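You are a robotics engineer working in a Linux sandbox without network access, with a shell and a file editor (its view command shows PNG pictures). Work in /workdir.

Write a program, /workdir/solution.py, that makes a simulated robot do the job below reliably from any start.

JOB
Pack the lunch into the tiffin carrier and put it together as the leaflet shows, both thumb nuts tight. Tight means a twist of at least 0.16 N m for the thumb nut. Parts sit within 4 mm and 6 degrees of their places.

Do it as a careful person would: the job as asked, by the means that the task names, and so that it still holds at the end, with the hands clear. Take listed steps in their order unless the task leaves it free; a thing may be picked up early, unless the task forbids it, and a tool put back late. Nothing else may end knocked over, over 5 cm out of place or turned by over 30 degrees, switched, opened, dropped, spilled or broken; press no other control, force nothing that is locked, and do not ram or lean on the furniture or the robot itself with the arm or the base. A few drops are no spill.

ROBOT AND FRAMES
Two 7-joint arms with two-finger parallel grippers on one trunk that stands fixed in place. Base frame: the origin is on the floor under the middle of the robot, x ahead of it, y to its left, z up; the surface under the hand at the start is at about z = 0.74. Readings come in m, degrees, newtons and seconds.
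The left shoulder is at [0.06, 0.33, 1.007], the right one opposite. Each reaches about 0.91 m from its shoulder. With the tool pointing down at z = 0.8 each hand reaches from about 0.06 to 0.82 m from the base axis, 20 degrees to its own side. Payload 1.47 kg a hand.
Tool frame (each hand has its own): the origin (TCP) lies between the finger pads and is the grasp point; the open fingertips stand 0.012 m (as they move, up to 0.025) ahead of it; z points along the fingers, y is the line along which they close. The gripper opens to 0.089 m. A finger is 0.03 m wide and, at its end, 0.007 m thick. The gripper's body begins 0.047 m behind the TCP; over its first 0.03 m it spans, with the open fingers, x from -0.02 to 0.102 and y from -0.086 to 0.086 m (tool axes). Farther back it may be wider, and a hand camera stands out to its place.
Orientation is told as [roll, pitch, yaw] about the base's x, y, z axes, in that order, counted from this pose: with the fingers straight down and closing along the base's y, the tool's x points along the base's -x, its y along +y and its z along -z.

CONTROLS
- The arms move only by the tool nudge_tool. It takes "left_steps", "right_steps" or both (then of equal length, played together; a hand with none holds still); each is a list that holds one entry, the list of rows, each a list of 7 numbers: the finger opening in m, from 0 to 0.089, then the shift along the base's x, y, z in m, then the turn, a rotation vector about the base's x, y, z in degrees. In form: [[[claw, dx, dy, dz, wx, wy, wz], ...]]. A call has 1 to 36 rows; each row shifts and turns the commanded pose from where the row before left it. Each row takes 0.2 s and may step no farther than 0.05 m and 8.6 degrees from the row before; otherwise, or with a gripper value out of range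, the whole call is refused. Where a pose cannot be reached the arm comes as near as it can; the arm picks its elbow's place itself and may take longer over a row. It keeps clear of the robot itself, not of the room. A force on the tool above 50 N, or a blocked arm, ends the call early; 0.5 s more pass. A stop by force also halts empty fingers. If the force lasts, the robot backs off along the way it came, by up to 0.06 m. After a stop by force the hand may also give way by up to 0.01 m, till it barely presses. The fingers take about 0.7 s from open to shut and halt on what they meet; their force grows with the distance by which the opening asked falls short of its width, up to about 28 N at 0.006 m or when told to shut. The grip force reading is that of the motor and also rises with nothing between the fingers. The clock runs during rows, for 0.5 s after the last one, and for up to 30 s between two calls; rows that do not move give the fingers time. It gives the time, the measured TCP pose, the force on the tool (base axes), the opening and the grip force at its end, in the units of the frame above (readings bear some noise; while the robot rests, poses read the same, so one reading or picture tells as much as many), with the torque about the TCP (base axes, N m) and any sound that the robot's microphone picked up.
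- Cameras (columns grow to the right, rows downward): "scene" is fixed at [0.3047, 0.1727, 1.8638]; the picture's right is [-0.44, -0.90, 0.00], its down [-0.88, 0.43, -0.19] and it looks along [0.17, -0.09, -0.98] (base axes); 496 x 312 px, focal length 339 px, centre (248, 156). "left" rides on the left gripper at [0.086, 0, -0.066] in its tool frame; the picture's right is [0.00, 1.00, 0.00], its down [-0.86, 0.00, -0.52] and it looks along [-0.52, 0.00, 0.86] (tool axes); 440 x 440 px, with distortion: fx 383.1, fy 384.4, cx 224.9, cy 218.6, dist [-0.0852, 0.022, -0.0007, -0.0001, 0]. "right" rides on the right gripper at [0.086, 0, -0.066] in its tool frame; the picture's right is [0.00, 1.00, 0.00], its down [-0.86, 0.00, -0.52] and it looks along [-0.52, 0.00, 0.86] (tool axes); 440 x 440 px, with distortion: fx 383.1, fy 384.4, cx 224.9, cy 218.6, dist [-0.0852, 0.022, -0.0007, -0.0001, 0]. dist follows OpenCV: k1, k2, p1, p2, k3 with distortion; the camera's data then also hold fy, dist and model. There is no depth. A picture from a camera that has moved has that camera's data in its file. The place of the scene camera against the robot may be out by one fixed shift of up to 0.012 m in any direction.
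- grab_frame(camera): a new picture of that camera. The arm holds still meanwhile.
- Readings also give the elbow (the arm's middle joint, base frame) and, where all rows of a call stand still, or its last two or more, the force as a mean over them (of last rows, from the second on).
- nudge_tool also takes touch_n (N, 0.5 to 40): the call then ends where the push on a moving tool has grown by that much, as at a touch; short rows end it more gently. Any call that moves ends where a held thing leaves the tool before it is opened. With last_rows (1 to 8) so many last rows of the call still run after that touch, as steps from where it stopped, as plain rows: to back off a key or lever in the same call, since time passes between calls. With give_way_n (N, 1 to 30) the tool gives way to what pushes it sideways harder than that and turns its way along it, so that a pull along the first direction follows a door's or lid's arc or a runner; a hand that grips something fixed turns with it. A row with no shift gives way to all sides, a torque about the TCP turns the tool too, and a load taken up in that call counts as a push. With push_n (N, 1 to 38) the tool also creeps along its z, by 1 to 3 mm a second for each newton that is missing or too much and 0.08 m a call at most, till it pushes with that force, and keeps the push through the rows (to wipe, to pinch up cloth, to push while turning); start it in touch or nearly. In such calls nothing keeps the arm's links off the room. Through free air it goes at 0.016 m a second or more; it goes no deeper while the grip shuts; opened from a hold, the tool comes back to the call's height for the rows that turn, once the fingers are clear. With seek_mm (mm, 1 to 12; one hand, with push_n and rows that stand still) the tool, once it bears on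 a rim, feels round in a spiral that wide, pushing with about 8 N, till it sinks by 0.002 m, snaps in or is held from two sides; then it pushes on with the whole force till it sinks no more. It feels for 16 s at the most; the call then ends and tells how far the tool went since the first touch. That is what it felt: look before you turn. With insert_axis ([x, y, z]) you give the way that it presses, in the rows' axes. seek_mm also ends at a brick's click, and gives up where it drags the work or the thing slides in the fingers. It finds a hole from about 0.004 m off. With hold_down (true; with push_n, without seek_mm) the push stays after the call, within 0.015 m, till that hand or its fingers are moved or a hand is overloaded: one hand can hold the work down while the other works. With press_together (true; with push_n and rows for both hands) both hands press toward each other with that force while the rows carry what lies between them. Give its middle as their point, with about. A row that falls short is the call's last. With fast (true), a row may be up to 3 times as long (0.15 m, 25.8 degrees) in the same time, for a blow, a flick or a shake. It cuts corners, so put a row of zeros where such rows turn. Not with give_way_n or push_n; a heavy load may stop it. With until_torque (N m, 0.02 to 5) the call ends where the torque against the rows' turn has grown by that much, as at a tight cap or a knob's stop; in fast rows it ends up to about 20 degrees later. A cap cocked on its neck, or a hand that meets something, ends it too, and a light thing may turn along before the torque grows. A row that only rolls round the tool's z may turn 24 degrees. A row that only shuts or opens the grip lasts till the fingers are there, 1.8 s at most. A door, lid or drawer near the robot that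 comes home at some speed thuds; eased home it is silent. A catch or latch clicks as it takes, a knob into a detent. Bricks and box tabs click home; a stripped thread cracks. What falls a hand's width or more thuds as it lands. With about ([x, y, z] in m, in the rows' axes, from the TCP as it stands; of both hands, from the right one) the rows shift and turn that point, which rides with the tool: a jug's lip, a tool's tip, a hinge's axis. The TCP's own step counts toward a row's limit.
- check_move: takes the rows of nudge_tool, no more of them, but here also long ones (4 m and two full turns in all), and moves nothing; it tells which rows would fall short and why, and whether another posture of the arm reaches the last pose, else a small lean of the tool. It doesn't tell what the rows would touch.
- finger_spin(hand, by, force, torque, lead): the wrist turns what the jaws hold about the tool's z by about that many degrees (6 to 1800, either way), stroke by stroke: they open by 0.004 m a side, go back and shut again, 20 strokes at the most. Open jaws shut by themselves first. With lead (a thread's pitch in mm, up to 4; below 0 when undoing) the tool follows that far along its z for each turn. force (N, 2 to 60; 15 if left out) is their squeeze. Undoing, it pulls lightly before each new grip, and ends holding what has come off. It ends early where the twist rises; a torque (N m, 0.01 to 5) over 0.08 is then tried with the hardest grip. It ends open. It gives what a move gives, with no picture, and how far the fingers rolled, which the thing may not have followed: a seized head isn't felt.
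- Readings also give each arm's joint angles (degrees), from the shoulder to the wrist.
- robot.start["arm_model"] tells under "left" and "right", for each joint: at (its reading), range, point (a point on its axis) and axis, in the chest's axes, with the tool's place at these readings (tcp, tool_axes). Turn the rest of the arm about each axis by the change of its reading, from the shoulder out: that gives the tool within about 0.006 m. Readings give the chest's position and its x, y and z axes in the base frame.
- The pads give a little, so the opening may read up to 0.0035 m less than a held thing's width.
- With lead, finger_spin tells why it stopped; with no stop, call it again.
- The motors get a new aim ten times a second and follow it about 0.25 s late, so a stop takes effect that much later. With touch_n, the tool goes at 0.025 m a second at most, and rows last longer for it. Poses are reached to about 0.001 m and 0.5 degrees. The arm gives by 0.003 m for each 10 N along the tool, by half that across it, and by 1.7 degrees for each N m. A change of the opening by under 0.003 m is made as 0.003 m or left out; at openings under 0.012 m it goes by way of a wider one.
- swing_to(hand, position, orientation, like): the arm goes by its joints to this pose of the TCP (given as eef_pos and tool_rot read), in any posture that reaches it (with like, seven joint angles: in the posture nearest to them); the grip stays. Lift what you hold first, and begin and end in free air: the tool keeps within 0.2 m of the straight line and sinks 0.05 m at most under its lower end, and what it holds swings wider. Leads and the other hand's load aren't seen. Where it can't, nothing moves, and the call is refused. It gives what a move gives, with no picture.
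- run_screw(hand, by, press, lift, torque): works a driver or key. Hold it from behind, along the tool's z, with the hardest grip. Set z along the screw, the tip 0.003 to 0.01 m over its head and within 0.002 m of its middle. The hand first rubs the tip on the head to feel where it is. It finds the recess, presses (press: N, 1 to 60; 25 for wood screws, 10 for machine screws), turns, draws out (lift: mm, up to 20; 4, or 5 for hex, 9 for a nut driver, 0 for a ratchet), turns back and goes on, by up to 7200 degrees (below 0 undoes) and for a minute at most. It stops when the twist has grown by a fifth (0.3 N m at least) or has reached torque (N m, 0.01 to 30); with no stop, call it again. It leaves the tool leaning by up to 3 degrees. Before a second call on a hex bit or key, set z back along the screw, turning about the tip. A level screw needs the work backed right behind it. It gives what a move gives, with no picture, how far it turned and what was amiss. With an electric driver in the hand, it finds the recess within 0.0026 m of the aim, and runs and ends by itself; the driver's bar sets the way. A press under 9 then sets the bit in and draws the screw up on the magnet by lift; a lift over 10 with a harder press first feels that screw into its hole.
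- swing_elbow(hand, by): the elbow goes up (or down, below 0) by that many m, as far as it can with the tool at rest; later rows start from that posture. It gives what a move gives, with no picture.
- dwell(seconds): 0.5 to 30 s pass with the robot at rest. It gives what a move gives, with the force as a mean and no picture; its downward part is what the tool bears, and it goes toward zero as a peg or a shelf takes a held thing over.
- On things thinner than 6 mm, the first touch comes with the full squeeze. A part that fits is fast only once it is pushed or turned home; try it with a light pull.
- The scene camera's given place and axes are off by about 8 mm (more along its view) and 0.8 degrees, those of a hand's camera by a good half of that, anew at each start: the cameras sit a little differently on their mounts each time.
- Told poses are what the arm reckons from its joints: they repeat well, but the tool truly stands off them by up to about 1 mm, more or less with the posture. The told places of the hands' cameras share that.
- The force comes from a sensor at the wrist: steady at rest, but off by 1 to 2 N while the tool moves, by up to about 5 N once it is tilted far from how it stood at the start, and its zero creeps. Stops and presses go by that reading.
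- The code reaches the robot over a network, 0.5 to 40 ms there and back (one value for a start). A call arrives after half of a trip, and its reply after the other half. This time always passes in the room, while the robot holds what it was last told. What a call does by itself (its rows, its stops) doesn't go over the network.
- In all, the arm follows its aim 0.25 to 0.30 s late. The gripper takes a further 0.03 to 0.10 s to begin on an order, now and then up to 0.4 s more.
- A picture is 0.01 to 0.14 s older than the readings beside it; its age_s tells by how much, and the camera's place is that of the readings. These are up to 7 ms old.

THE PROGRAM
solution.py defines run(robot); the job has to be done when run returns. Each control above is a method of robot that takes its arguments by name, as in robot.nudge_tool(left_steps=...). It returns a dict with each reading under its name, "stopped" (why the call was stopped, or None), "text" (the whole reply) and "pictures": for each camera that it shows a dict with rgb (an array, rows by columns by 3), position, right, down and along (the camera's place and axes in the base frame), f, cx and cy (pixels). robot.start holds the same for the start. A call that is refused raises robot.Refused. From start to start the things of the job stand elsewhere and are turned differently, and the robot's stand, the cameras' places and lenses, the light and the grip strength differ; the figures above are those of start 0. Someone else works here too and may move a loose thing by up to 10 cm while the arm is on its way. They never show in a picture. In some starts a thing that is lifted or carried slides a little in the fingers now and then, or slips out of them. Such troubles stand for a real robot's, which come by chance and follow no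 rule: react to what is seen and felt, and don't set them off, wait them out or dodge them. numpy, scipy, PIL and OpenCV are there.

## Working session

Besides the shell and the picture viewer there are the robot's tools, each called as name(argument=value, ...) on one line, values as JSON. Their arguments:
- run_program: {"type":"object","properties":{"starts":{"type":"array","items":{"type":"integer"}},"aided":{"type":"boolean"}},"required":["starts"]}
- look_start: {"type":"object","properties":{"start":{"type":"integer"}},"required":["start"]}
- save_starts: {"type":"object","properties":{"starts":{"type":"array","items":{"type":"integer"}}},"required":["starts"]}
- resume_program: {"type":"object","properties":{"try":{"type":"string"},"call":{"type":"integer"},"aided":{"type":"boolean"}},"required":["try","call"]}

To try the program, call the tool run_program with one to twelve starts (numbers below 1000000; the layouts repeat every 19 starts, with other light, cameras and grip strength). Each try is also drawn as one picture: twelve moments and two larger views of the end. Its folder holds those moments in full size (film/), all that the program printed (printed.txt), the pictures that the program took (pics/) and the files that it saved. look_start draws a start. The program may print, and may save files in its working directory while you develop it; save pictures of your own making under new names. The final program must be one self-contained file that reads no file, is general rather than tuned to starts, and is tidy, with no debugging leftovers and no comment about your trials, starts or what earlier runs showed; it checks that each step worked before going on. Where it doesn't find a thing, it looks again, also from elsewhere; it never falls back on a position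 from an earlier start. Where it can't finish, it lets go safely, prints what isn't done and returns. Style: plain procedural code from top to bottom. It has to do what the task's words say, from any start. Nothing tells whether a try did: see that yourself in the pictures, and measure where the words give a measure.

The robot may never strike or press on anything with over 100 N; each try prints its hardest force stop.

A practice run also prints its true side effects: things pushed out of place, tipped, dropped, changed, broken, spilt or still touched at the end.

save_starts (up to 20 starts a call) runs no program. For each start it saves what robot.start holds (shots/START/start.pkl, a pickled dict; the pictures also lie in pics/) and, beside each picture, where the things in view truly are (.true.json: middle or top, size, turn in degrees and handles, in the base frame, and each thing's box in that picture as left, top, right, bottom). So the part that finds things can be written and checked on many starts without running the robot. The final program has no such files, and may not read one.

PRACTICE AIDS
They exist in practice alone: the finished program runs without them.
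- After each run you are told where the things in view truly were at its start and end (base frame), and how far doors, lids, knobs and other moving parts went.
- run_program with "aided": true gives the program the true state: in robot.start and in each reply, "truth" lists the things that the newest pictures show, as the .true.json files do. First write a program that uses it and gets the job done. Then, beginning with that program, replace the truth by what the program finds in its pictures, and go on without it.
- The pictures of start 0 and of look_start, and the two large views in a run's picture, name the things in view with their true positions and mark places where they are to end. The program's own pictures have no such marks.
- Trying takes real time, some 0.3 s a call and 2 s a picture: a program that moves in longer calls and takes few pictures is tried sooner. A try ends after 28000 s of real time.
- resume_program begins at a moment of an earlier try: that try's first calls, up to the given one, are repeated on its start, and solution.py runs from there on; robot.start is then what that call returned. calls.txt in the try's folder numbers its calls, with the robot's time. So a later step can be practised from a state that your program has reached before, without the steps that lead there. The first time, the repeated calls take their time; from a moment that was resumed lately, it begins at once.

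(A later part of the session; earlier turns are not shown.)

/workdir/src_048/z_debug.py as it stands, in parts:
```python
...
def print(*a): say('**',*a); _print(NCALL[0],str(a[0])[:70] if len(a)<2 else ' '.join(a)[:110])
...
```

```bash
cd /workdir && grep -A1 "near nut" runs/049_start7[2-6]/dbg.txt runs/049_start81/dbg.txt | cut -c14-130; sed -n 1014,1030p runs/049_start73/calls.txt | tr '\n' ';'; echo; sed -n 659,680p runs/049_start78/calls.txt | tr '\n' ';'; echo; grep -h "take .* noodles" runs/0{29,32,47,49}_*/dbg.txt | awk '{print $(NF-1),$NF}' | tr '\n' ';'; grep -c "held thing left the tool" runs/0{29,32,47,49}_*/dbg.txt | grep -v ":0"; ls runs/049_start73/film | tr '\n' ' '
```

```text
t72/dbg.txt: 960 1216s   near nut 1 True 167 m0.91 d1.1
t72/dbg.txt- 974 1233s take left nut 1 move True c0.53 at [0.441 0.014 0.747] err [-0.1 -0.5  0. ] y0.0 t0/0 gap 0.02

t72/dbg.txt:1018 1284s   near nut 1 True 175 m0.99 d0.3
t72/dbg.txt-1032 1300s take left nut 1 fit True c0.00 at [ 0.336 -0.11   0.757] err [-0.2 -0.7  0. ] y0.0 t0/0 gap 0.

t72/dbg.txt:1090 1511s   near nut 2 True 186 m1.00 d0.7
t72/dbg.txt-1104 1527s take left nut 2 fit True c0.01 at [0.544 0.272 0.757] err [ 0.1 -0.1  0. ] y0.0 t0/0 gap 0.024

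t73/dbg.txt: 948 1169s   near nut 1 True 164 m0.96 d0.4
t73/dbg.txt- 956 1180s take right nut 1 fit True c0.00 at [ 0.668 -0.141  0.757] err [0.5 0.  0. ] y0.0 t0/0 gap 0.02

t73/dbg.txt:1014 1391s   near nut 2 True 175 m0.97 d0.9
t73/dbg.txt-1027 1405s ** Setback: the nut 2 slipped out of the fingers.

t73/dbg.txt:1543 2009s   near nut 2 True 330 m0.39 d0.4
t73/dbg.txt-1554 2021s   gap 0.0015 24.5 asked 0.0

t74/dbg.txt: 186  250s   near nut 1 True 37 m0.99 d0.4
t74/dbg.txt- 200  266s take left nut 1 fit True c0.06 at [0.475 0.165 0.747] err [-0.2 -0.8  0. ] y0.0 t0/0 gap 0.023

t74/dbg.txt:1012 1276s   near nut 1 True 169 m0.97 d0.4
t74/dbg.txt-1026 1292s take left nut 1 fit True c0.00 at [0.623 0.466 0.757] err [ 0.4 -1.2  0. ] y0.0 t0/0 gap 0.023

t74/dbg.txt:1090 1522s   near nut 2 True 180 m0.96 d0.5
t74/dbg.txt-1104 1538s take left nut 2 fit True c0.01 at [ 0.401 -0.112  0.747] err [-0.7 -0.8  0. ] y0.0 t0/0 gap 0.

t75/dbg.txt: 899 1123s   near nut 1 True 156 m0.82 d0.5
t75/dbg.txt- 913 1139s take left nut 1 move True c0.54 at [0.792 0.251 0.747] err [-0.8  0.5  0. ] y0.0 t0/0 gap 0.02

t75/dbg.txt: 957 1190s   near nut 1 True 164 m1.00 d0.6
t75/dbg.txt- 971 1206s take left nut 1 fit True c0.00 at [0.544 0.161 0.747] err [-0.7  0.3  0. ] y0.0 t0/0 gap 0.023

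t75/dbg.txt:1034 1430s   near nut 2 True 175 m0.84 d0.4
t75/dbg.txt-1042 1440s take left nut 2 fit True c0.21 at [ 0.418 -0.018  0.747] err [-0.1  0.6  0. ] y0.0 t0/0 gap 0.

t76/dbg.txt: 949 1164s   near nut 1 True 172 m0.83 d1.2
t76/dbg.txt- 963 1179s take right nut 1 move True c0.57 at [ 0.748 -0.041  0.747] err [ 0.2 -0.2  0. ] y0.0 t0/0 gap 

t76/dbg.txt:1001 1225s   near nut 1 True 180 m0.81 d1.3
t76/dbg.txt-1015 1241s take right nut 1 fit True c0.00 at [ 0.561 -0.221  0.757] err [-0.2 -0.5  0. ] y0.0 t0/0 gap 0

t76/dbg.txt:1069 1450s   near nut 2 False 191 m0.00 d0.0
t76/dbg.txt-1069 1450s take right nut 2 fit False c0.01 at [ 0.585 -0.137  0.757] err [ 0.6 -0.2  0. ] y0.0 t0/0 gap 

t76/dbg.txt:1095 1479s   near nut 2 True 198 m0.93 d1.0
t76/dbg.txt-1109 1495s take right nut 2 fit True c0.01 at [ 0.524 -0.125  0.757] err [ 0.3 -0.1  0. ] y0.0 t0/0 gap 0

t81/dbg.txt: 863 1075s   near nut 1 True 158 m0.96 d0.8
t81/dbg.txt- 871 1086s take right nut 1 move True c0.59 at [ 0.747 -0.029  0.747] err [-0.3 -0.   0. ] y0.0 t0/0 gap 

t81/dbg.txt: 915 1135s   near nut 1 True 166 m0.99 d0.4
t81/dbg.txt- 929 1151s take right nut 1 fit True c0.01 at [ 0.545 -0.142  0.757] err [ 0.  -0.2  0. ] y0.0 t0/0 gap 0

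t81/dbg.txt: 987 1376s   near nut 2 True 177 m0.95 d0.9
t81/dbg.txt-1001 1391s take right nut 2 move True c0.53 at [ 0.771 -0.142  0.747] err [-0.2  0.   0. ] y0.0 t0/0 gap 

t81/dbg.txt:1045 1442s   near nut 2 True 185 m0.99 d0.8
t81/dbg.txt-1059 1458s ** Setback: the nut 2 slipped out of the fingers.

t81/dbg.txt:1127 1531s   near nut 2 True 205 m0.76 d0.4
t81/dbg.txt-1137 1544s take right nut 2 tip True c0.30 at [ 0.536 -0.175  0.757] err [-0.1  0.1  0.2] y0.0 t179/180 g

t81/dbg.txt:1181 1595s   near nut 2 True 213 m0.73 d0.9
t81/dbg.txt-1195 1611s take right nut 2 tip True c0.08 at [ 0.553 -0.142  0.761] err [ 0.1 -0.4 -0.5] y0.0 t90/90 gap

t81/dbg.txt:1239 1660s   near nut 2 True 221 m1.00 d0.8
t81/dbg.txt-1253 1675s take right nut 2 fit True c0.01 at [ 0.542 -0.145  0.757] err [0.1 0.3 0. ] y0.0 t0/0 gap 0.02
1014 1390.7 s grab_frame;1015 1393.5 s nudge_tool;1016 1394.4 s nudge_tool;1017 1395.1 s nudge_tool;1018 1396.0 s nudge_tool;1019 1396.8 s nudge_tool;1020 1397.7 s nudge_tool;1021 1398.4 s nudge_tool;1022 1399.3 s nudge_tool;1023 1400.0 s nudge_tool;1024 1401.2 s nudge_tool;1025 1402.3 s nudge_tool;1026 1403.4 s nudge_tool;1027 1404.7 s nudge_tool;1028 1405.6 s nudge_tool;1029 1406.5 s nudge_tool;1030 1407.7 s nudge_tool;
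659 827.3 s grab_frame;660 834.5 s nudge_tool;661 835.5 s nudge_tool;662 836.2 s nudge_tool;663 837.1 s nudge_tool;664 837.9 s nudge_tool;665 838.8 s nudge_tool;666 839.5 s nudge_tool;667 840.5 s nudge_tool;668 841.2 s nudge_tool;669 842.3 s nudge_tool;670 844.1 s nudge_tool;671 845.3 s nudge_tool;672 846.9 s nudge_tool;673 848.1 s nudge_tool;674 849.2 s nudge_tool;675 850.5 s nudge_tool;676 852.3 s nudge_tool;677 853.4 s nudge_tool;678 854.7 s nudge_tool;679 856.1 s nudge_tool;680 857.5 s swing_to;
0.0504 4.0;0.0504 4.6;0.0509 4.1;0.0508 3.6;0.0499 3.8;0.0703 0.1;0.0504 4.5;0.0504 3.6;0.0503 4.0;0.0499 3.8;0.0504 6.2;0.0504 4.8;0.0504 4.4;0.0507 3.7;0.0504 3.5;0.0506 3.9;0.0506 4.4;0.0508 3.7;0.0508 3.3;0.0505 3.8;0.05 5.2;0.05 5.4;0.0504 3.6;0.0499 5.6;0.0508 3.8;0.0504 4.9;0.0504 3.4;0.0504 3.0;0.0509 4.3;0.0506 5.1;0.0504 5.3;0.0504 5.0;0.0507 3.7;0.0508 3.4;0.0459 4.0;0.0503 3.2;0.0512 6.2;0.0507 4.3;0.0504 4.2;runs/047_start62/dbg.txt:8
runs/049_start78/dbg.txt:3
00_0s.png 01_47s.png 02_99s.png 03_181s.png 04_282s.png 05_442s.png 06_709s.png 07_873s.png 08_1077s.png 09_1387s.png 10_1710s.png 11_2100s.png 
```

```bash
cd /workdir && cat > solution.py <<'EOF'
def run(robot):
    def go(*ops):
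        r=robot.nudge_tool(right_steps=[[[o,0,0,0,0,0,0] for o in ops]])
        print(ops[-1],r['right_finger_gap'],r['right_grip_force'],r['right_ft_force'],'LEFT' if r['stopped'] else '')
    print(robot.start['right_eef_pos'])
    for target in (0.052,0.051,0.0505,0.05,0.0495,0.049):
        robot.nudge_tool(right_steps=[[[target+0.007,0,0,0,0,0,0]]*2])
        robot.nudge_tool(right_steps=[[[target+0.0031,0,0,0,0,0,0]]*2])
        go(target,target); go(target)
    go(0.07,0.07)
EOF
```

```text
(no output)
```

resume_program(try="049_start78", call=668, aided=true)

```text
start 78: the program ran to its end; ended at 867 s after 25 calls; force stops 0; side effects: lunch noodles broken; picture: runs/050_start78/film.png
truly, at the start (base frame, m): tiffin frame middle [0.525, 0.02, 0.838], turned -90.0 degrees; green tier middle [0.407, 0.385, 0.776], turned 177.0 degrees; yellow tier middle [0.402, 0.211, 0.776], turned -12.0 degrees; pink tier middle [0.582, 0.298, 0.776], turned 87.0 degrees; sticky rice parcel middle [0.348, 0.024, 0.754], turned 145.0 degrees; dressing pot middle [0.423, -0.057, 0.755], turned -12.0 degrees; sticky rice parcel middle [0.321, -0.078, 0.754], turned -155.0 degrees; peanut pot middle [0.377, -0.425, 0.761], turned -178.0 degrees; noodle salad helping middle [0.47, -0.165, 0.765], turned 90.0 degrees; tiffin lid middle [0.51, -0.33, 0.764], turned 90.0 degrees; carrying handle middle [0.615, -0.23, 0.788], turned 90.0 degrees; thumb nut middle [0.55, -0.095, 0.747], turned 106.0 degrees; thumb nut middle [0.467, -0.43, 0.747], turned -23.0 degrees; tier board middle [0.483, 0.303, 0.745], turned -93.0 degrees; lunch board middle [0.49, -0.26, 0.745], turned -90.0 degrees; tiffin leaflet middle [0.787, -0.016, 0.873],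 turned -92.0 degrees
truly, at the end (base frame, m): tiffin frame middle [0.512, 0.049, 0.838], turned -73.0 degrees; green tier middle [0.512, 0.048, 0.771], turned 107.0 degrees; yellow tier middle [0.513, 0.049, 0.819], turned -73.0 degrees; pink tier middle [0.512, 0.05, 0.867], turned 107.0 degrees; sticky rice parcel middle [0.521, 0.02, 0.766], turned 107.0 degrees; dressing pot middle [0.521, 0.022, 0.815], turned 20.0 degrees; noodle salad helping middle [0.469, -0.164, 0.765], turned 87.0 degrees; tiffin lid middle [0.51, -0.33, 0.764], turned 90.0 degrees; carrying handle middle [0.615, -0.23, 0.788], turned 90.0 degrees; thumb nut middle [0.55, -0.095, 0.747], turned 106.0 degrees; lunch board middle [0.49, -0.26, 0.745], turned -90.0 degrees; tiffin leaflet middle [0.787, -0.016, 0.873], turned -92.0 degrees; tier board middle [0.483, 0.303, 0.745], turned -93.0 degrees
[0.4699, -0.1667, 0.7795]
0.052 0.0512 2.8 [-0.3, 0.4, 0.8] 
0.052 0.0512 3.5 [-0.3, 0.5, 0.8] 
0.051 0.0515 1.7 [-0.3, 0.4, 0.5] 
0.051 0.0515 1.3 [-0.3, 0.3, 0.5] 
0.0505 0.0507 0.0 [-0.2, 0.4, 0.1] LEFT
0.0505 0.0507 0.4 [-0.1, 0.5, 0.0] 
0.05 0.0504 1.0 [-0.3, 0.4, 0.4] 
0.05 0.0504 1.5 [-0.3, 0.4, 0.4] 
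0.0495 0.0501 1.8 [-0.3, 0.4, 0.7] 
0.0495 0.0501 1.7 [-0.4, 0.3, 0.7] 
0.049 0.0487 0.1 [-0.2, 0.5, 0.2] LEFT
0.049 0.0493 0.4 [0.0, 0.3, 0.2] 
0.07 0.07 0.1 [-0.2, 0.4, 0.3]
```

```bash
cd /workdir && cat > solution.py <<'EOF'
def run(robot):
    def go(*ops):
        r=robot.nudge_tool(right_steps=[[[o,0,0,0,0,0,0] for o in ops]])
        return '%.1f:%.1f/%.1f%s'%(ops[-1]*1e3,r['right_finger_gap']*1e3,r['right_grip_force'],' LEFT' if r['stopped'] else '')
    print([t for t in robot.grab_frame(camera='right')['truth'] if 'noodle' in t['name']])
    robot.nudge_tool(right_steps=[[[0.071,0,0,0.02,0,0,0]]*4])
    for target in (0.052,0.051,0.0505,0.05,0.0495,0.049):
        print(go(*[target+0.007]*2),go(*[target+0.0031]*2),go(target,target),go(target))
    go(0.07,0.07)
EOF
```

```text
(no output)
```

resume_program(try="049_start78", call=668, aided=true)

```text
start 78: the program ran to its end; ended at 867 s after 27 calls; force stops 0; side effects: none; picture: runs/051_start78/film.png
truly, at the start (base frame, m): tiffin frame middle [0.525, 0.02, 0.838], turned -90.0 degrees; green tier middle [0.407, 0.385, 0.776], turned 177.0 degrees; yellow tier middle [0.402, 0.211, 0.776], turned -12.0 degrees; pink tier middle [0.582, 0.298, 0.776], turned 87.0 degrees; sticky rice parcel middle [0.348, 0.024, 0.754], turned 145.0 degrees; dressing pot middle [0.423, -0.057, 0.755], turned -12.0 degrees; sticky rice parcel middle [0.321, -0.078, 0.754], turned -155.0 degrees; peanut pot middle [0.377, -0.425, 0.761], turned -178.0 degrees; noodle salad helping middle [0.47, -0.165, 0.765], turned 90.0 degrees; tiffin lid middle [0.51, -0.33, 0.764], turned 90.0 degrees; carrying handle middle [0.615, -0.23, 0.788], turned 90.0 degrees; thumb nut middle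 [0.55, -0.095, 0.747], turned 106.0 degrees; thumb nut middle [0.467, -0.43, 0.747], turned -23.0 degrees; tier board middle [0.483, 0.303, 0.745], turned -93.0 degrees; lunch board middle [0.49, -0.26, 0.745], turned -90.0 degrees; tiffin leaflet middle [0.787, -0.016, 0.873], turned -92.0 degrees
truly, at the end (base frame, m): tiffin frame middle [0.512, 0.049, 0.838], turned -73.0 degrees; green tier middle [0.512, 0.048, 0.771], turned 107.0 degrees; yellow tier middle [0.513, 0.049, 0.819], turned -73.0 degrees; pink tier middle [0.512, 0.05, 0.867], turned 107.0 degrees; noodle salad helping middle [0.47, -0.165, 0.765], turned 90.0 degrees; tiffin lid middle [0.51, -0.33, 0.764], turned 90.0 degrees; carrying handle middle [0.615, -0.23, 0.788], turned 90.0 degrees; thumb nut middle [0.55, -0.095, 0.747], turned 106.0 degrees; lunch board middle [0.49, -0.26, 0.745], turned -90.0 degrees; tiffin leaflet middle [0.787, -0.016, 0.873], turned -92.0 degrees; tier board middle [0.483, 0.303, 0.745], turned -93.0 degrees
[{'name': 'noodle salad helping', 'centre': [0.47, -0.165, 0.765], 'size': [0.088, 0.053, 0.03], 'yaw': 90.0, 'tilt': 0, 'foot_top_z': [0.75, 0.78]}]
59.0:58.8/0.1 55.1:54.9/0.0 52.0:52.1/0.0 52.0:52.1/0.1
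58.0:58.0/0.0 54.1:54.0/0.1 51.0:50.7/0.1 51.0:50.7/0.0
57.5:58.0/0.0 53.6:54.0/0.1 50.5:50.1/0.1 50.5:50.1/0.1
57.0:56.8/0.0 53.1:52.9/0.0 50.0:50.1/0.1 50.0:50.1/0.0
56.5:56.8/0.1 52.6:52.9/0.0 49.5:50.1/0.0 49.5:50.1/0.1
56.0:56.0/0.1 52.1:52.1/0.1 49.0:48.7/0.0 49.0:48.7/0.1
```

```bash
cd /workdir && cat > solution.py <<'EOF'
def run(robot):
    def go(*ops):
        r=robot.nudge_tool(right_steps=[[[o,0,0,0,0,0,0] for o in ops]])
        return '%.0f:%.1f/%.1f%s'%(ops[-1]*1e3,r['right_finger_gap']*1e3,r['right_grip_force'],' LEFT' if r['stopped'] else '')
    for target in (0.054,0.053,0.052,0.052,0.053,0.051,0.051,0.052,0.051):
        go(*[target+0.007]*2); print(go(target,target),go(target),go(*[target]*15))
    r=robot.nudge_tool(right_steps=[[[target,0,0,0.003,0,0,0]]*3+[[target,0,0,0,0,0,0]]*10]); print(r['stopped'],r['right_ft_force'],r['right_grip_force'])
    print([t for t in robot.grab_frame(camera='right')['truth'] if 'noodle' in t['name']])
    r=robot.nudge_tool(right_steps=[[[target,0,0,-0.003,0,0,0]]*3])
    go(0.07,0.07)
EOF
grep -h -B1 "take .* noodles" runs/049_start7[2-7]/dbg.txt | cut -c1-120
```

```text
 766  978s   near noodles True 134 m1.17 d2.6
 780  998s take left noodles fit True c0.05 at [ 0.416 -0.109  0.765] err [-0.3 -0.4  0. ] y4.0 t0/0 gap 0.0504 3.4
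--
 752  948s   near noodles True 131 m1.05 d2.1
 766  967s take right noodles fit True c0.09 at [ 0.579 -0.163  0.765] err [-0.7 -0.2  0. ] y-0.4 t0/0 gap 0.0504 3.0
--
 757  965s   near noodles True 128 m1.03 d3.2
 769  984s take right noodles move True c0.59 at [ 0.568 -0.043  0.765] err [ 0.2 -2.1  0. ] y0.2 t0/0 gap 0.0509 4.3
--
 813 1038s   near noodles True 136 m1.01 d0.4
 827 1059s take right noodles fit True c0.01 at [ 0.574 -0.367  0.755] err [-0.2 -0.6  0. ] y-4.1 t0/0 gap 0.0506 5.1
--
 138  184s   near noodles True 32 m1.11 d0.9
 152  204s take left noodles fit True c0.07 at [ 0.57  -0.017  0.765] err [-0.2 -1.9  0. ] y-0.1 t0/0 gap 0.0504 5.3
--
 705  888s   near noodles True 123 m1.09 d0.3
 719  907s take left noodles fit True c0.01 at [0.702 0.386 0.765] err [-0.   0.8  0. ] y-4.7 t0/0 gap 0.0504 5.0
--
 751  935s   near noodles True 139 m0.81 d0.4
 765  954s take right noodles fit True c0.38 at [ 0.523 -0.135  0.765] err [ 0.2 -0.3  0. ] y-1.7 t0/0 gap 0.0507 3.7
--
 696  894s   near noodles True 126 m1.11 d0.8
 710  914s take right noodles fit True c0.03 at [ 0.528 -0.198  0.765] err [-0.3  0.3  0. ] y-2.7 t0/0 gap 0.0508 3.4
```

resume_program(try="049_start78", call=668, aided=true)

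```text
start 78: the program ran to its end; ended at 907 s after 40 calls; force stops 0; side effects: none; picture: runs/052_start78/film.png
truly, at the start (base frame, m): tiffin frame middle [0.525, 0.02, 0.838], turned -90.0 degrees; green tier middle [0.407, 0.385, 0.776], turned 177.0 degrees; yellow tier middle [0.402, 0.211, 0.776], turned -12.0 degrees; pink tier middle [0.582, 0.298, 0.776], turned 87.0 degrees; sticky rice parcel middle [0.348, 0.024, 0.754], turned 145.0 degrees; dressing pot middle [0.423, -0.057, 0.755], turned -12.0 degrees; sticky rice parcel middle [0.321, -0.078, 0.754], turned -155.0 degrees; peanut pot middle [0.377, -0.425, 0.761], turned -178.0 degrees; noodle salad helping middle [0.47, -0.165, 0.765], turned 90.0 degrees; tiffin lid middle [0.51, -0.33, 0.764], turned 90.0 degrees; carrying handle middle [0.615, -0.23, 0.788], turned 90.0 degrees; thumb nut middle [0.55, -0.095, 0.747], turned 106.0 degrees; thumb nut middle [0.467, -0.43, 0.747], turned -23.0 degrees; tier board middle [0.483, 0.303, 0.745], turned -93.0 degrees; lunch board middle [0.49, -0.26, 0.745], turned -90.0 degrees; tiffin leaflet middle [0.787, -0.016, 0.873], turned -92.0 degrees
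truly, at the end (base frame, m): tiffin frame middle [0.512, 0.049, 0.838], turned -73.0 degrees; green tier middle [0.512, 0.048, 0.771], turned 107.0 degrees; yellow tier middle [0.513, 0.049, 0.819], turned -73.0 degrees; pink tier middle [0.512, 0.05, 0.867], turned 107.0 degrees; noodle salad helping middle [0.469, -0.165, 0.765], turned 87.0 degrees; tiffin lid middle [0.51, -0.33, 0.764], turned 90.0 degrees; carrying handle middle [0.615, -0.23, 0.788], turned 90.0 degrees; lunch board middle [0.49, -0.26, 0.745], turned -90.0 degrees; tiffin leaflet middle [0.787, -0.016, 0.873], turned -92.0 degrees; tier board middle [0.483, 0.303, 0.745], turned -93.0 degrees
54:54.0/0.3 54:54.0/0.1 54:54.0/0.5
53:53.2/0.5 53:53.2/0.5 53:53.2/0.6
52:51.2/3.4 52:51.2/3.0 52:51.2/2.6
52:52.4/0.6 52:52.4/1.1 52:52.4/1.0
53:53.2/0.1 53:53.2/0.1 53:53.2/0.1
51:50.7/3.1 51:50.7/2.1 51:50.7/2.9
51:51.5/1.3 51:51.5/1.8 51:51.5/1.4
52:52.9/0.5 52:52.9/0.7 52:52.9/0.6
51:51.2/2.1 51:51.2/1.8 51:51.2/1.9
None [-0.3, 0.3, -0.6] 1.3
[{'name': 'noodle salad helping', 'centre': [0.469, -0.165, 0.774], 'size': [0.088, 0.053, 0.03], 'yaw': 87.0, 'tilt': 0, 'foot_top_z': [0.759, 0.789]}]
```

```bash
cd /workdir && cat > solution.py <<'EOF'
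def run(robot):
    h='left'
    def go(*ops):
        r=robot.nudge_tool(**{h+'_steps':[[[o,0,0,0,0,0,0] for o in ops]]})
        return '%.0f:%.1f/%.1f%s'%(ops[-1]*1e3,r[h+'_finger_gap']*1e3,r[h+'_grip_force'],' LEFT' if r['stopped'] else '')
    print(robot.start[h+'_eef_pos'],robot.start[h+'_finger_gap'])
    for target in (0.053,0.052,0.052,0.051,0.051,0.05,0.05,0.049,0.049,0.049,0.05,0.051,0.052):
        go(*[target+0.007]*2); print(go(target,target),go(*[target]*5),end=' | ')
    go(0.07,0.07)
EOF
```

```text
(no output)
```

resume_program(try="049_start75", call=147)

```text
start 75: the program ran to its end; ended at 251 s after 40 calls; force stops 0; side effects: none; picture: runs/053_start75/film.png
truly, at the start (base frame, m): tiffin frame middle [0.633, 0.171, 0.838], turned -72.0 degrees; green tier middle [0.504, 0.537, 0.776], turned -177.0 degrees; yellow tier middle [0.512, 0.383, 0.776], turned -177.0 degrees; pink tier middle [0.726, 0.543, 0.776], turned 173.0 degrees; sticky rice parcel middle [0.471, 0.192, 0.754], turned -77.0 degrees; dressing pot middle [0.48, 0.077, 0.755], turned -139.0 degrees; sticky rice parcel middle [0.453, -0.171, 0.764], turned -93.0 degrees; peanut pot middle [0.416, -0.084, 0.755], turned 91.0 degrees; noodle salad helping middle [0.57, -0.015, 0.765], turned 90.0 degrees; tiffin lid middle [0.623, -0.181, 0.764], turned 96.0 degrees; carrying handle middle [0.715, -0.08, 0.788], turned 90.0 degrees; thumb nut middle [0.418, -0.019, 0.747], turned -82.0 degrees; thumb nut middle [0.793, 0.25, 0.747], turned -136.0 degrees; lunch board middle [0.59, -0.11, 0.745], turned -90.0 degrees; tier board middle [0.588, 0.464, 0.745], turned -87.0 degrees
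truly, at the end (base frame, m): tiffin frame middle [0.633, 0.171, 0.838], turned -72.0 degrees; green tier middle [0.504, 0.537, 0.776], turned -177.0 degrees; yellow tier middle [0.512, 0.383, 0.776], turned -177.0 degrees; pink tier middle [0.726, 0.543, 0.776], turned 173.0 degrees; sticky rice parcel middle [0.471, 0.192, 0.754], turned -77.0 degrees; dressing pot middle [0.48, 0.077, 0.755], turned -139.0 degrees; sticky rice parcel middle [0.453, -0.171, 0.764], turned -93.0 degrees; peanut pot middle [0.416, -0.084, 0.755], turned 91.0 degrees; noodle salad helping middle [0.57, -0.016, 0.765], turned 89.0 degrees; tiffin lid middle [0.623, -0.181, 0.764], turned 96.0 degrees; carrying handle middle [0.715, -0.08, 0.788], turned 90.0 degrees; thumb nut middle [0.418, -0.019, 0.747], turned -82.0 degrees; thumb nut middle [0.793, 0.25, 0.747], turned -136.0 degrees; lunch board middle [0.59, -0.11, 0.745], turned -90.0 degrees; tiffin leaflet middle [0.937, 0.217, 0.873], turned -93.0 degrees
[0.5697, -0.0158, 0.7789] 0.0708
53:52.8/0.1 53:52.8/0.0 | 52:52.3/0.8 52:52.3/0.8 | 52:52.3/0.7 52:52.3/0.9 | 51:51.6/2.1 51:51.6/2.5 | 51:51.6/1.5 LEFT 51:51.6/2.1 | 50:50.9/4.1 50:50.9/3.8 | 50:50.9/3.6 50:50.9/3.0 | 49:50.4/4.5 49:50.9/4.9 | 49:50.9/3.9 49:50.4/4.0 | 49:49.9/5.1 LEFT 49:49.9/4.1 | 50:50.4/1.5 50:50.4/2.0 | 51:50.9/1.3 51:50.9/1.6 | 52:52.1/0.0 52:52.1/0.1 |
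```

```bash
cd /workdir && cat > solution.py <<'EOF'
def run(robot):
    h='right'
    def go(*ops,dz=0):
        r=robot.nudge_tool(**{h+'_steps':[[[o,0,0,dz,0,0,0] for o in ops]]})
        return '%.0f:%.1f/%.1f/%.1f%s'%(ops[-1]*1e3,r[h+'_finger_gap']*1e3,r[h+'_grip_force'],r[h+'_ft_force'][2],' LEFT' if r['stopped'] else '')
    for target in (0.05,)*4:
        go(0.071,0.071); go(0.053,0.053); print(go(target,target),go(*[target]*5),go(*[target]*3,dz=0.03),go(target,target),go(*[target]*30,dz=-0.003))
    go(0.07,0.07)
EOF
```

```text
(no output)
```

resume_program(try="049_start78", call=668)

```text
start 78: the program ran to its end; ended at 896 s after 29 calls; force stops 0; side effects: none; picture: runs/054_start78/film.png
truly, at the start (base frame, m): tiffin frame middle [0.525, 0.02, 0.838], turned -90.0 degrees; green tier middle [0.407, 0.385, 0.776], turned 177.0 degrees; yellow tier middle [0.402, 0.211, 0.776], turned -12.0 degrees; pink tier middle [0.582, 0.298, 0.776], turned 87.0 degrees; sticky rice parcel middle [0.348, 0.024, 0.754], turned 145.0 degrees; dressing pot middle [0.423, -0.057, 0.755], turned -12.0 degrees; sticky rice parcel middle [0.321, -0.078, 0.754], turned -155.0 degrees; peanut pot middle [0.377, -0.425, 0.761], turned -178.0 degrees; noodle salad helping middle [0.47, -0.165, 0.765], turned 90.0 degrees; tiffin lid middle [0.51, -0.33, 0.764], turned 90.0 degrees; carrying handle middle [0.615, -0.23, 0.788], turned 90.0 degrees; thumb nut middle [0.55, -0.095, 0.747], turned 106.0 degrees; thumb nut middle [0.467, -0.43, 0.747], turned -23.0 degrees; tier board middle [0.483, 0.303, 0.745], turned -93.0 degrees; lunch board middle [0.49, -0.26, 0.745], turned -90.0 degrees; tiffin leaflet middle [0.787, -0.016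, 0.873], turned -92.0 degrees
truly, at the end (base frame, m): tiffin frame middle [0.512, 0.049, 0.838], turned -73.0 degrees; green tier middle [0.512, 0.048, 0.771], turned 107.0 degrees; yellow tier middle [0.513, 0.049, 0.819], turned -73.0 degrees; pink tier middle [0.512, 0.05, 0.867], turned 107.0 degrees; noodle salad helping middle [0.469, -0.165, 0.765], turned 87.0 degrees; tiffin lid middle [0.51, -0.33, 0.764], turned 90.0 degrees; carrying handle middle [0.615, -0.23, 0.788], turned 90.0 degrees; lunch board middle [0.49, -0.26, 0.745], turned -90.0 degrees; tiffin leaflet middle [0.787, -0.016, 0.873], turned -92.0 degrees; tier board middle [0.483, 0.303, 0.745], turned -93.0 degrees
50:50.1/0.1/0.4 LEFT 50:50.1/0.9/0.4 50:50.1/0.1/0.0 50:50.1/0.1/0.3 50:50.1/0.3/0.6
50:50.1/0.1/0.3 50:50.1/0.0/0.3 50:50.1/0.0/0.1 50:50.1/0.0/0.2 50:50.1/0.0/0.4
50:50.1/0.0/0.4 50:50.1/0.0/0.4 50:50.1/0.1/0.2 50:50.1/0.0/0.2 50:50.1/0.1/0.2
50:50.1/0.1/0.1 50:50.1/0.1/0.1 50:50.1/0.0/0.1 50:50.1/0.0/0.3 50:50.4/0.3/-0.2
```

```bash
cd /workdir && cat > solution.py <<'EOF'
def run(robot):
    h='left'
    def go(*ops,d=(0,0,0,0,0,0)):
        r=robot.nudge_tool(**{h+'_steps':[[[o,*d] for o in ops]]})
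        return '%.0f:%.1f/%.1f/%.1f%s'%(ops[-1]*1e3,r[h+'_finger_gap']*1e3,r[h+'_grip_force'],r[h+'_ft_force'][2],' LEFT' if r['stopped'] else '')
    def see():
        r=robot.grab_frame(camera=h); return [(t['centre'],t['yaw'],t['tilt']) for t in r['truth'] if 'noodle' in t['name']]
    for t in (0.051,0.052):
        go(0.071,0.071); go(0.057,0.057); print(go(t,t),go(*[t]*5),see(),go(*[t]*3,d=(0,0,.035,0,0,0)),see())
        for s in (1,-1,1,-1): go(*[t]*2,d=(0,.05*s,0,0,0,8*s))
        go(*[t]*36); go(*[t]*36)
        print(go(t,t),see(),go(*[t]*35,d=(0,0,-0.003,0,0,0)))
    go(0.07,0.07)
EOF
```

```text
(no output)
```

resume_program(try="049_start75", call=147, aided=true)

```text
start 75: the program ran to its end; ended at 274 s after 33 calls; force stops 0; side effects: none; picture: runs/055_start75/film.png
truly, at the start (base frame, m): tiffin frame middle [0.633, 0.171, 0.838], turned -72.0 degrees; green tier middle [0.504, 0.537, 0.776], turned -177.0 degrees; yellow tier middle [0.512, 0.383, 0.776], turned -177.0 degrees; pink tier middle [0.726, 0.543, 0.776], turned 173.0 degrees; sticky rice parcel middle [0.471, 0.192, 0.754], turned -77.0 degrees; dressing pot middle [0.48, 0.077, 0.755], turned -139.0 degrees; sticky rice parcel middle [0.453, -0.171, 0.764], turned -93.0 degrees; peanut pot middle [0.416, -0.084, 0.755], turned 91.0 degrees; noodle salad helping middle [0.57, -0.015, 0.765], turned 90.0 degrees; tiffin lid middle [0.623, -0.181, 0.764], turned 96.0 degrees; carrying handle middle [0.715, -0.08, 0.788], turned 90.0 degrees; thumb nut middle [0.418, -0.019, 0.747], turned -82.0 degrees; thumb nut middle [0.793, 0.25, 0.747], turned -136.0 degrees; lunch board middle [0.59, -0.11, 0.745], turned -90.0 degrees; tier board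 middle [0.588, 0.464, 0.745], turned -87.0 degrees
truly, at the end (base frame, m): tiffin frame middle [0.633, 0.171, 0.838], turned -72.0 degrees; green tier middle [0.504, 0.537, 0.776], turned -177.0 degrees; yellow tier middle [0.512, 0.383, 0.776], turned -177.0 degrees; pink tier middle [0.726, 0.543, 0.776], turned 173.0 degrees; sticky rice parcel middle [0.471, 0.192, 0.754], turned -77.0 degrees; dressing pot middle [0.48, 0.077, 0.755], turned -139.0 degrees; sticky rice parcel middle [0.453, -0.171, 0.764], turned -93.0 degrees; peanut pot middle [0.416, -0.084, 0.755], turned 91.0 degrees; noodle salad helping middle [0.57, -0.015, 0.765], turned 89.0 degrees; tiffin lid middle [0.623, -0.181, 0.764], turned 96.0 degrees; carrying handle middle [0.715, -0.08, 0.788], turned 90.0 degrees; thumb nut middle [0.418, -0.019, 0.747], turned -82.0 degrees; thumb nut middle [0.793, 0.25, 0.747], turned -136.0 degrees; lunch board middle [0.59, -0.11, 0.745], turned -90.0 degrees; tiffin leaflet middle [0.937, 0.217, 0.873], turned -93.0 degrees
51:53.5/0.0/-0.3 LEFT 51:51.1/3.0/0.2 [([0.57, -0.015, 0.765], 89.0, 0)] 51:51.1/2.1/-0.9 [([0.57, -0.015, 0.871], 89.0, 0)]
51:51.1/1.8/-0.6 [([0.57, -0.014, 0.87], 89.0, 0)] 51:51.1/2.1/-0.5
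52:52.3/0.6/-0.1 52:52.3/0.7/0.0 [([0.571, -0.015, 0.765], 90.0, 0)] 52:52.1/0.0/-0.1 [([0.569, -0.015, 0.765], 89.0, 0)]
52:52.1/0.1/-0.1 [([0.569, -0.015, 0.765], 89.0, 0)] 52:52.3/0.3/0.6
```

```bash
cd /workdir && grep -h "take .* parcel" runs/0{29,32,47,49}_*/dbg.txt | grep True | awk '{print $(NF-1),$NF}' | sort | awk '{a[$1]=a[$1]" "$2} END{for(k in a) print k":"a[k]}' | sort | cut -c1-150; grep -A1 "held thing left" runs/047_start62/dbg.txt | grep take | cut -c1-150
```

```text
0.0367: 4.0 4.6
0.0368: 3.4 3.4 3.8 3.8 3.8 4.2 4.2 4.3 4.4 4.4 4.5 4.5 4.5 4.6 4.6 5.0 5.1 5.1 5.1 5.2 5.4 5.6 5.9 6.2
0.0369: 4.3 5.3 5.3
0.0372: 2.4 3.0 3.3 3.4 3.6 3.6 3.7 3.7 3.8
0.0499: 4.7
0.0502: 6.2
0.0503: 3.5 3.6 4.1 5.2
0.0504: 2.9 3.1 3.1 3.3 3.4 3.5 3.5 3.6 3.6 3.6 3.6 3.7 3.7 3.7 3.7 3.7 3.8 3.8 3.9 4.0 4.1 4.1 4.1 4.1 4.1 4.1 4.2 4.2 4.3 4.3 4.4 4.4 4.4 4.4 4.4 4.
0.0505: 3.5 3.6 3.9 3.9 4.4
0.0506: 4.9
0.0507: 3.8 4.3 4.4 5.8
0.0508: 3.6 3.7 3.7 3.7 3.8 3.9 4.1 4.1 4.1 4.2 4.2 4.2 4.4 4.4 4.4 4.4 4.5 4.5 4.6 4.7 4.7 4.9
0.0509: 2.7 3.6 3.7 3.9 4.0 5.0
0.0511: 4.5 5.4
0.0512: 4.9 5.1 5.3
0.0525: 10.0
0.052: 7.8
0.053: 9.1
0.05: 4.8
 722  939s take right parcel 2 turn True c1.01 at [ 0.466 -0.189  0.776] err [-2.  -0.1  0.3] y8.0 t95/90 gap 0.0368 3.8
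 780 1013s take right parcel 2 turn True c1.04 at [ 0.467 -0.191  0.777] err [-1.   2.3  0.9] y-2.6 t95/90 gap 0.0372 3.7
1468 1908s take right parcel 2 turn True c1.02 at [ 0.466 -0.188  0.777] err [-1.1  0.1  0.7] y-8.2 t93/90 gap 0.0372 2.4
1582 2057s take right parcel 2 turn True c1.04 at [ 0.468 -0.19   0.777] err [-0.7  2.   1.3] y-4.0 t94/90 gap 0.0368 6.2
1806 2349s take right parcel 2 turn True c1.03 at [ 0.465 -0.19   0.776] err [-1.   1.6  0.4] y-0.4 t94/90 gap 0.0372 3.6
2023 2636s take right parcel 2 turn True c1.01 at [ 0.467 -0.189  0.776] err [-1.6 -0.4  0.2] y10.5 t96/90 gap 0.0368 4.2
2315 3010s take right parcel 2 turn True c1.04 at [ 0.468 -0.191  0.777] err [-1.1  1.7  1.1] y-1.9 t94/90 gap 0.0368 3.4
```

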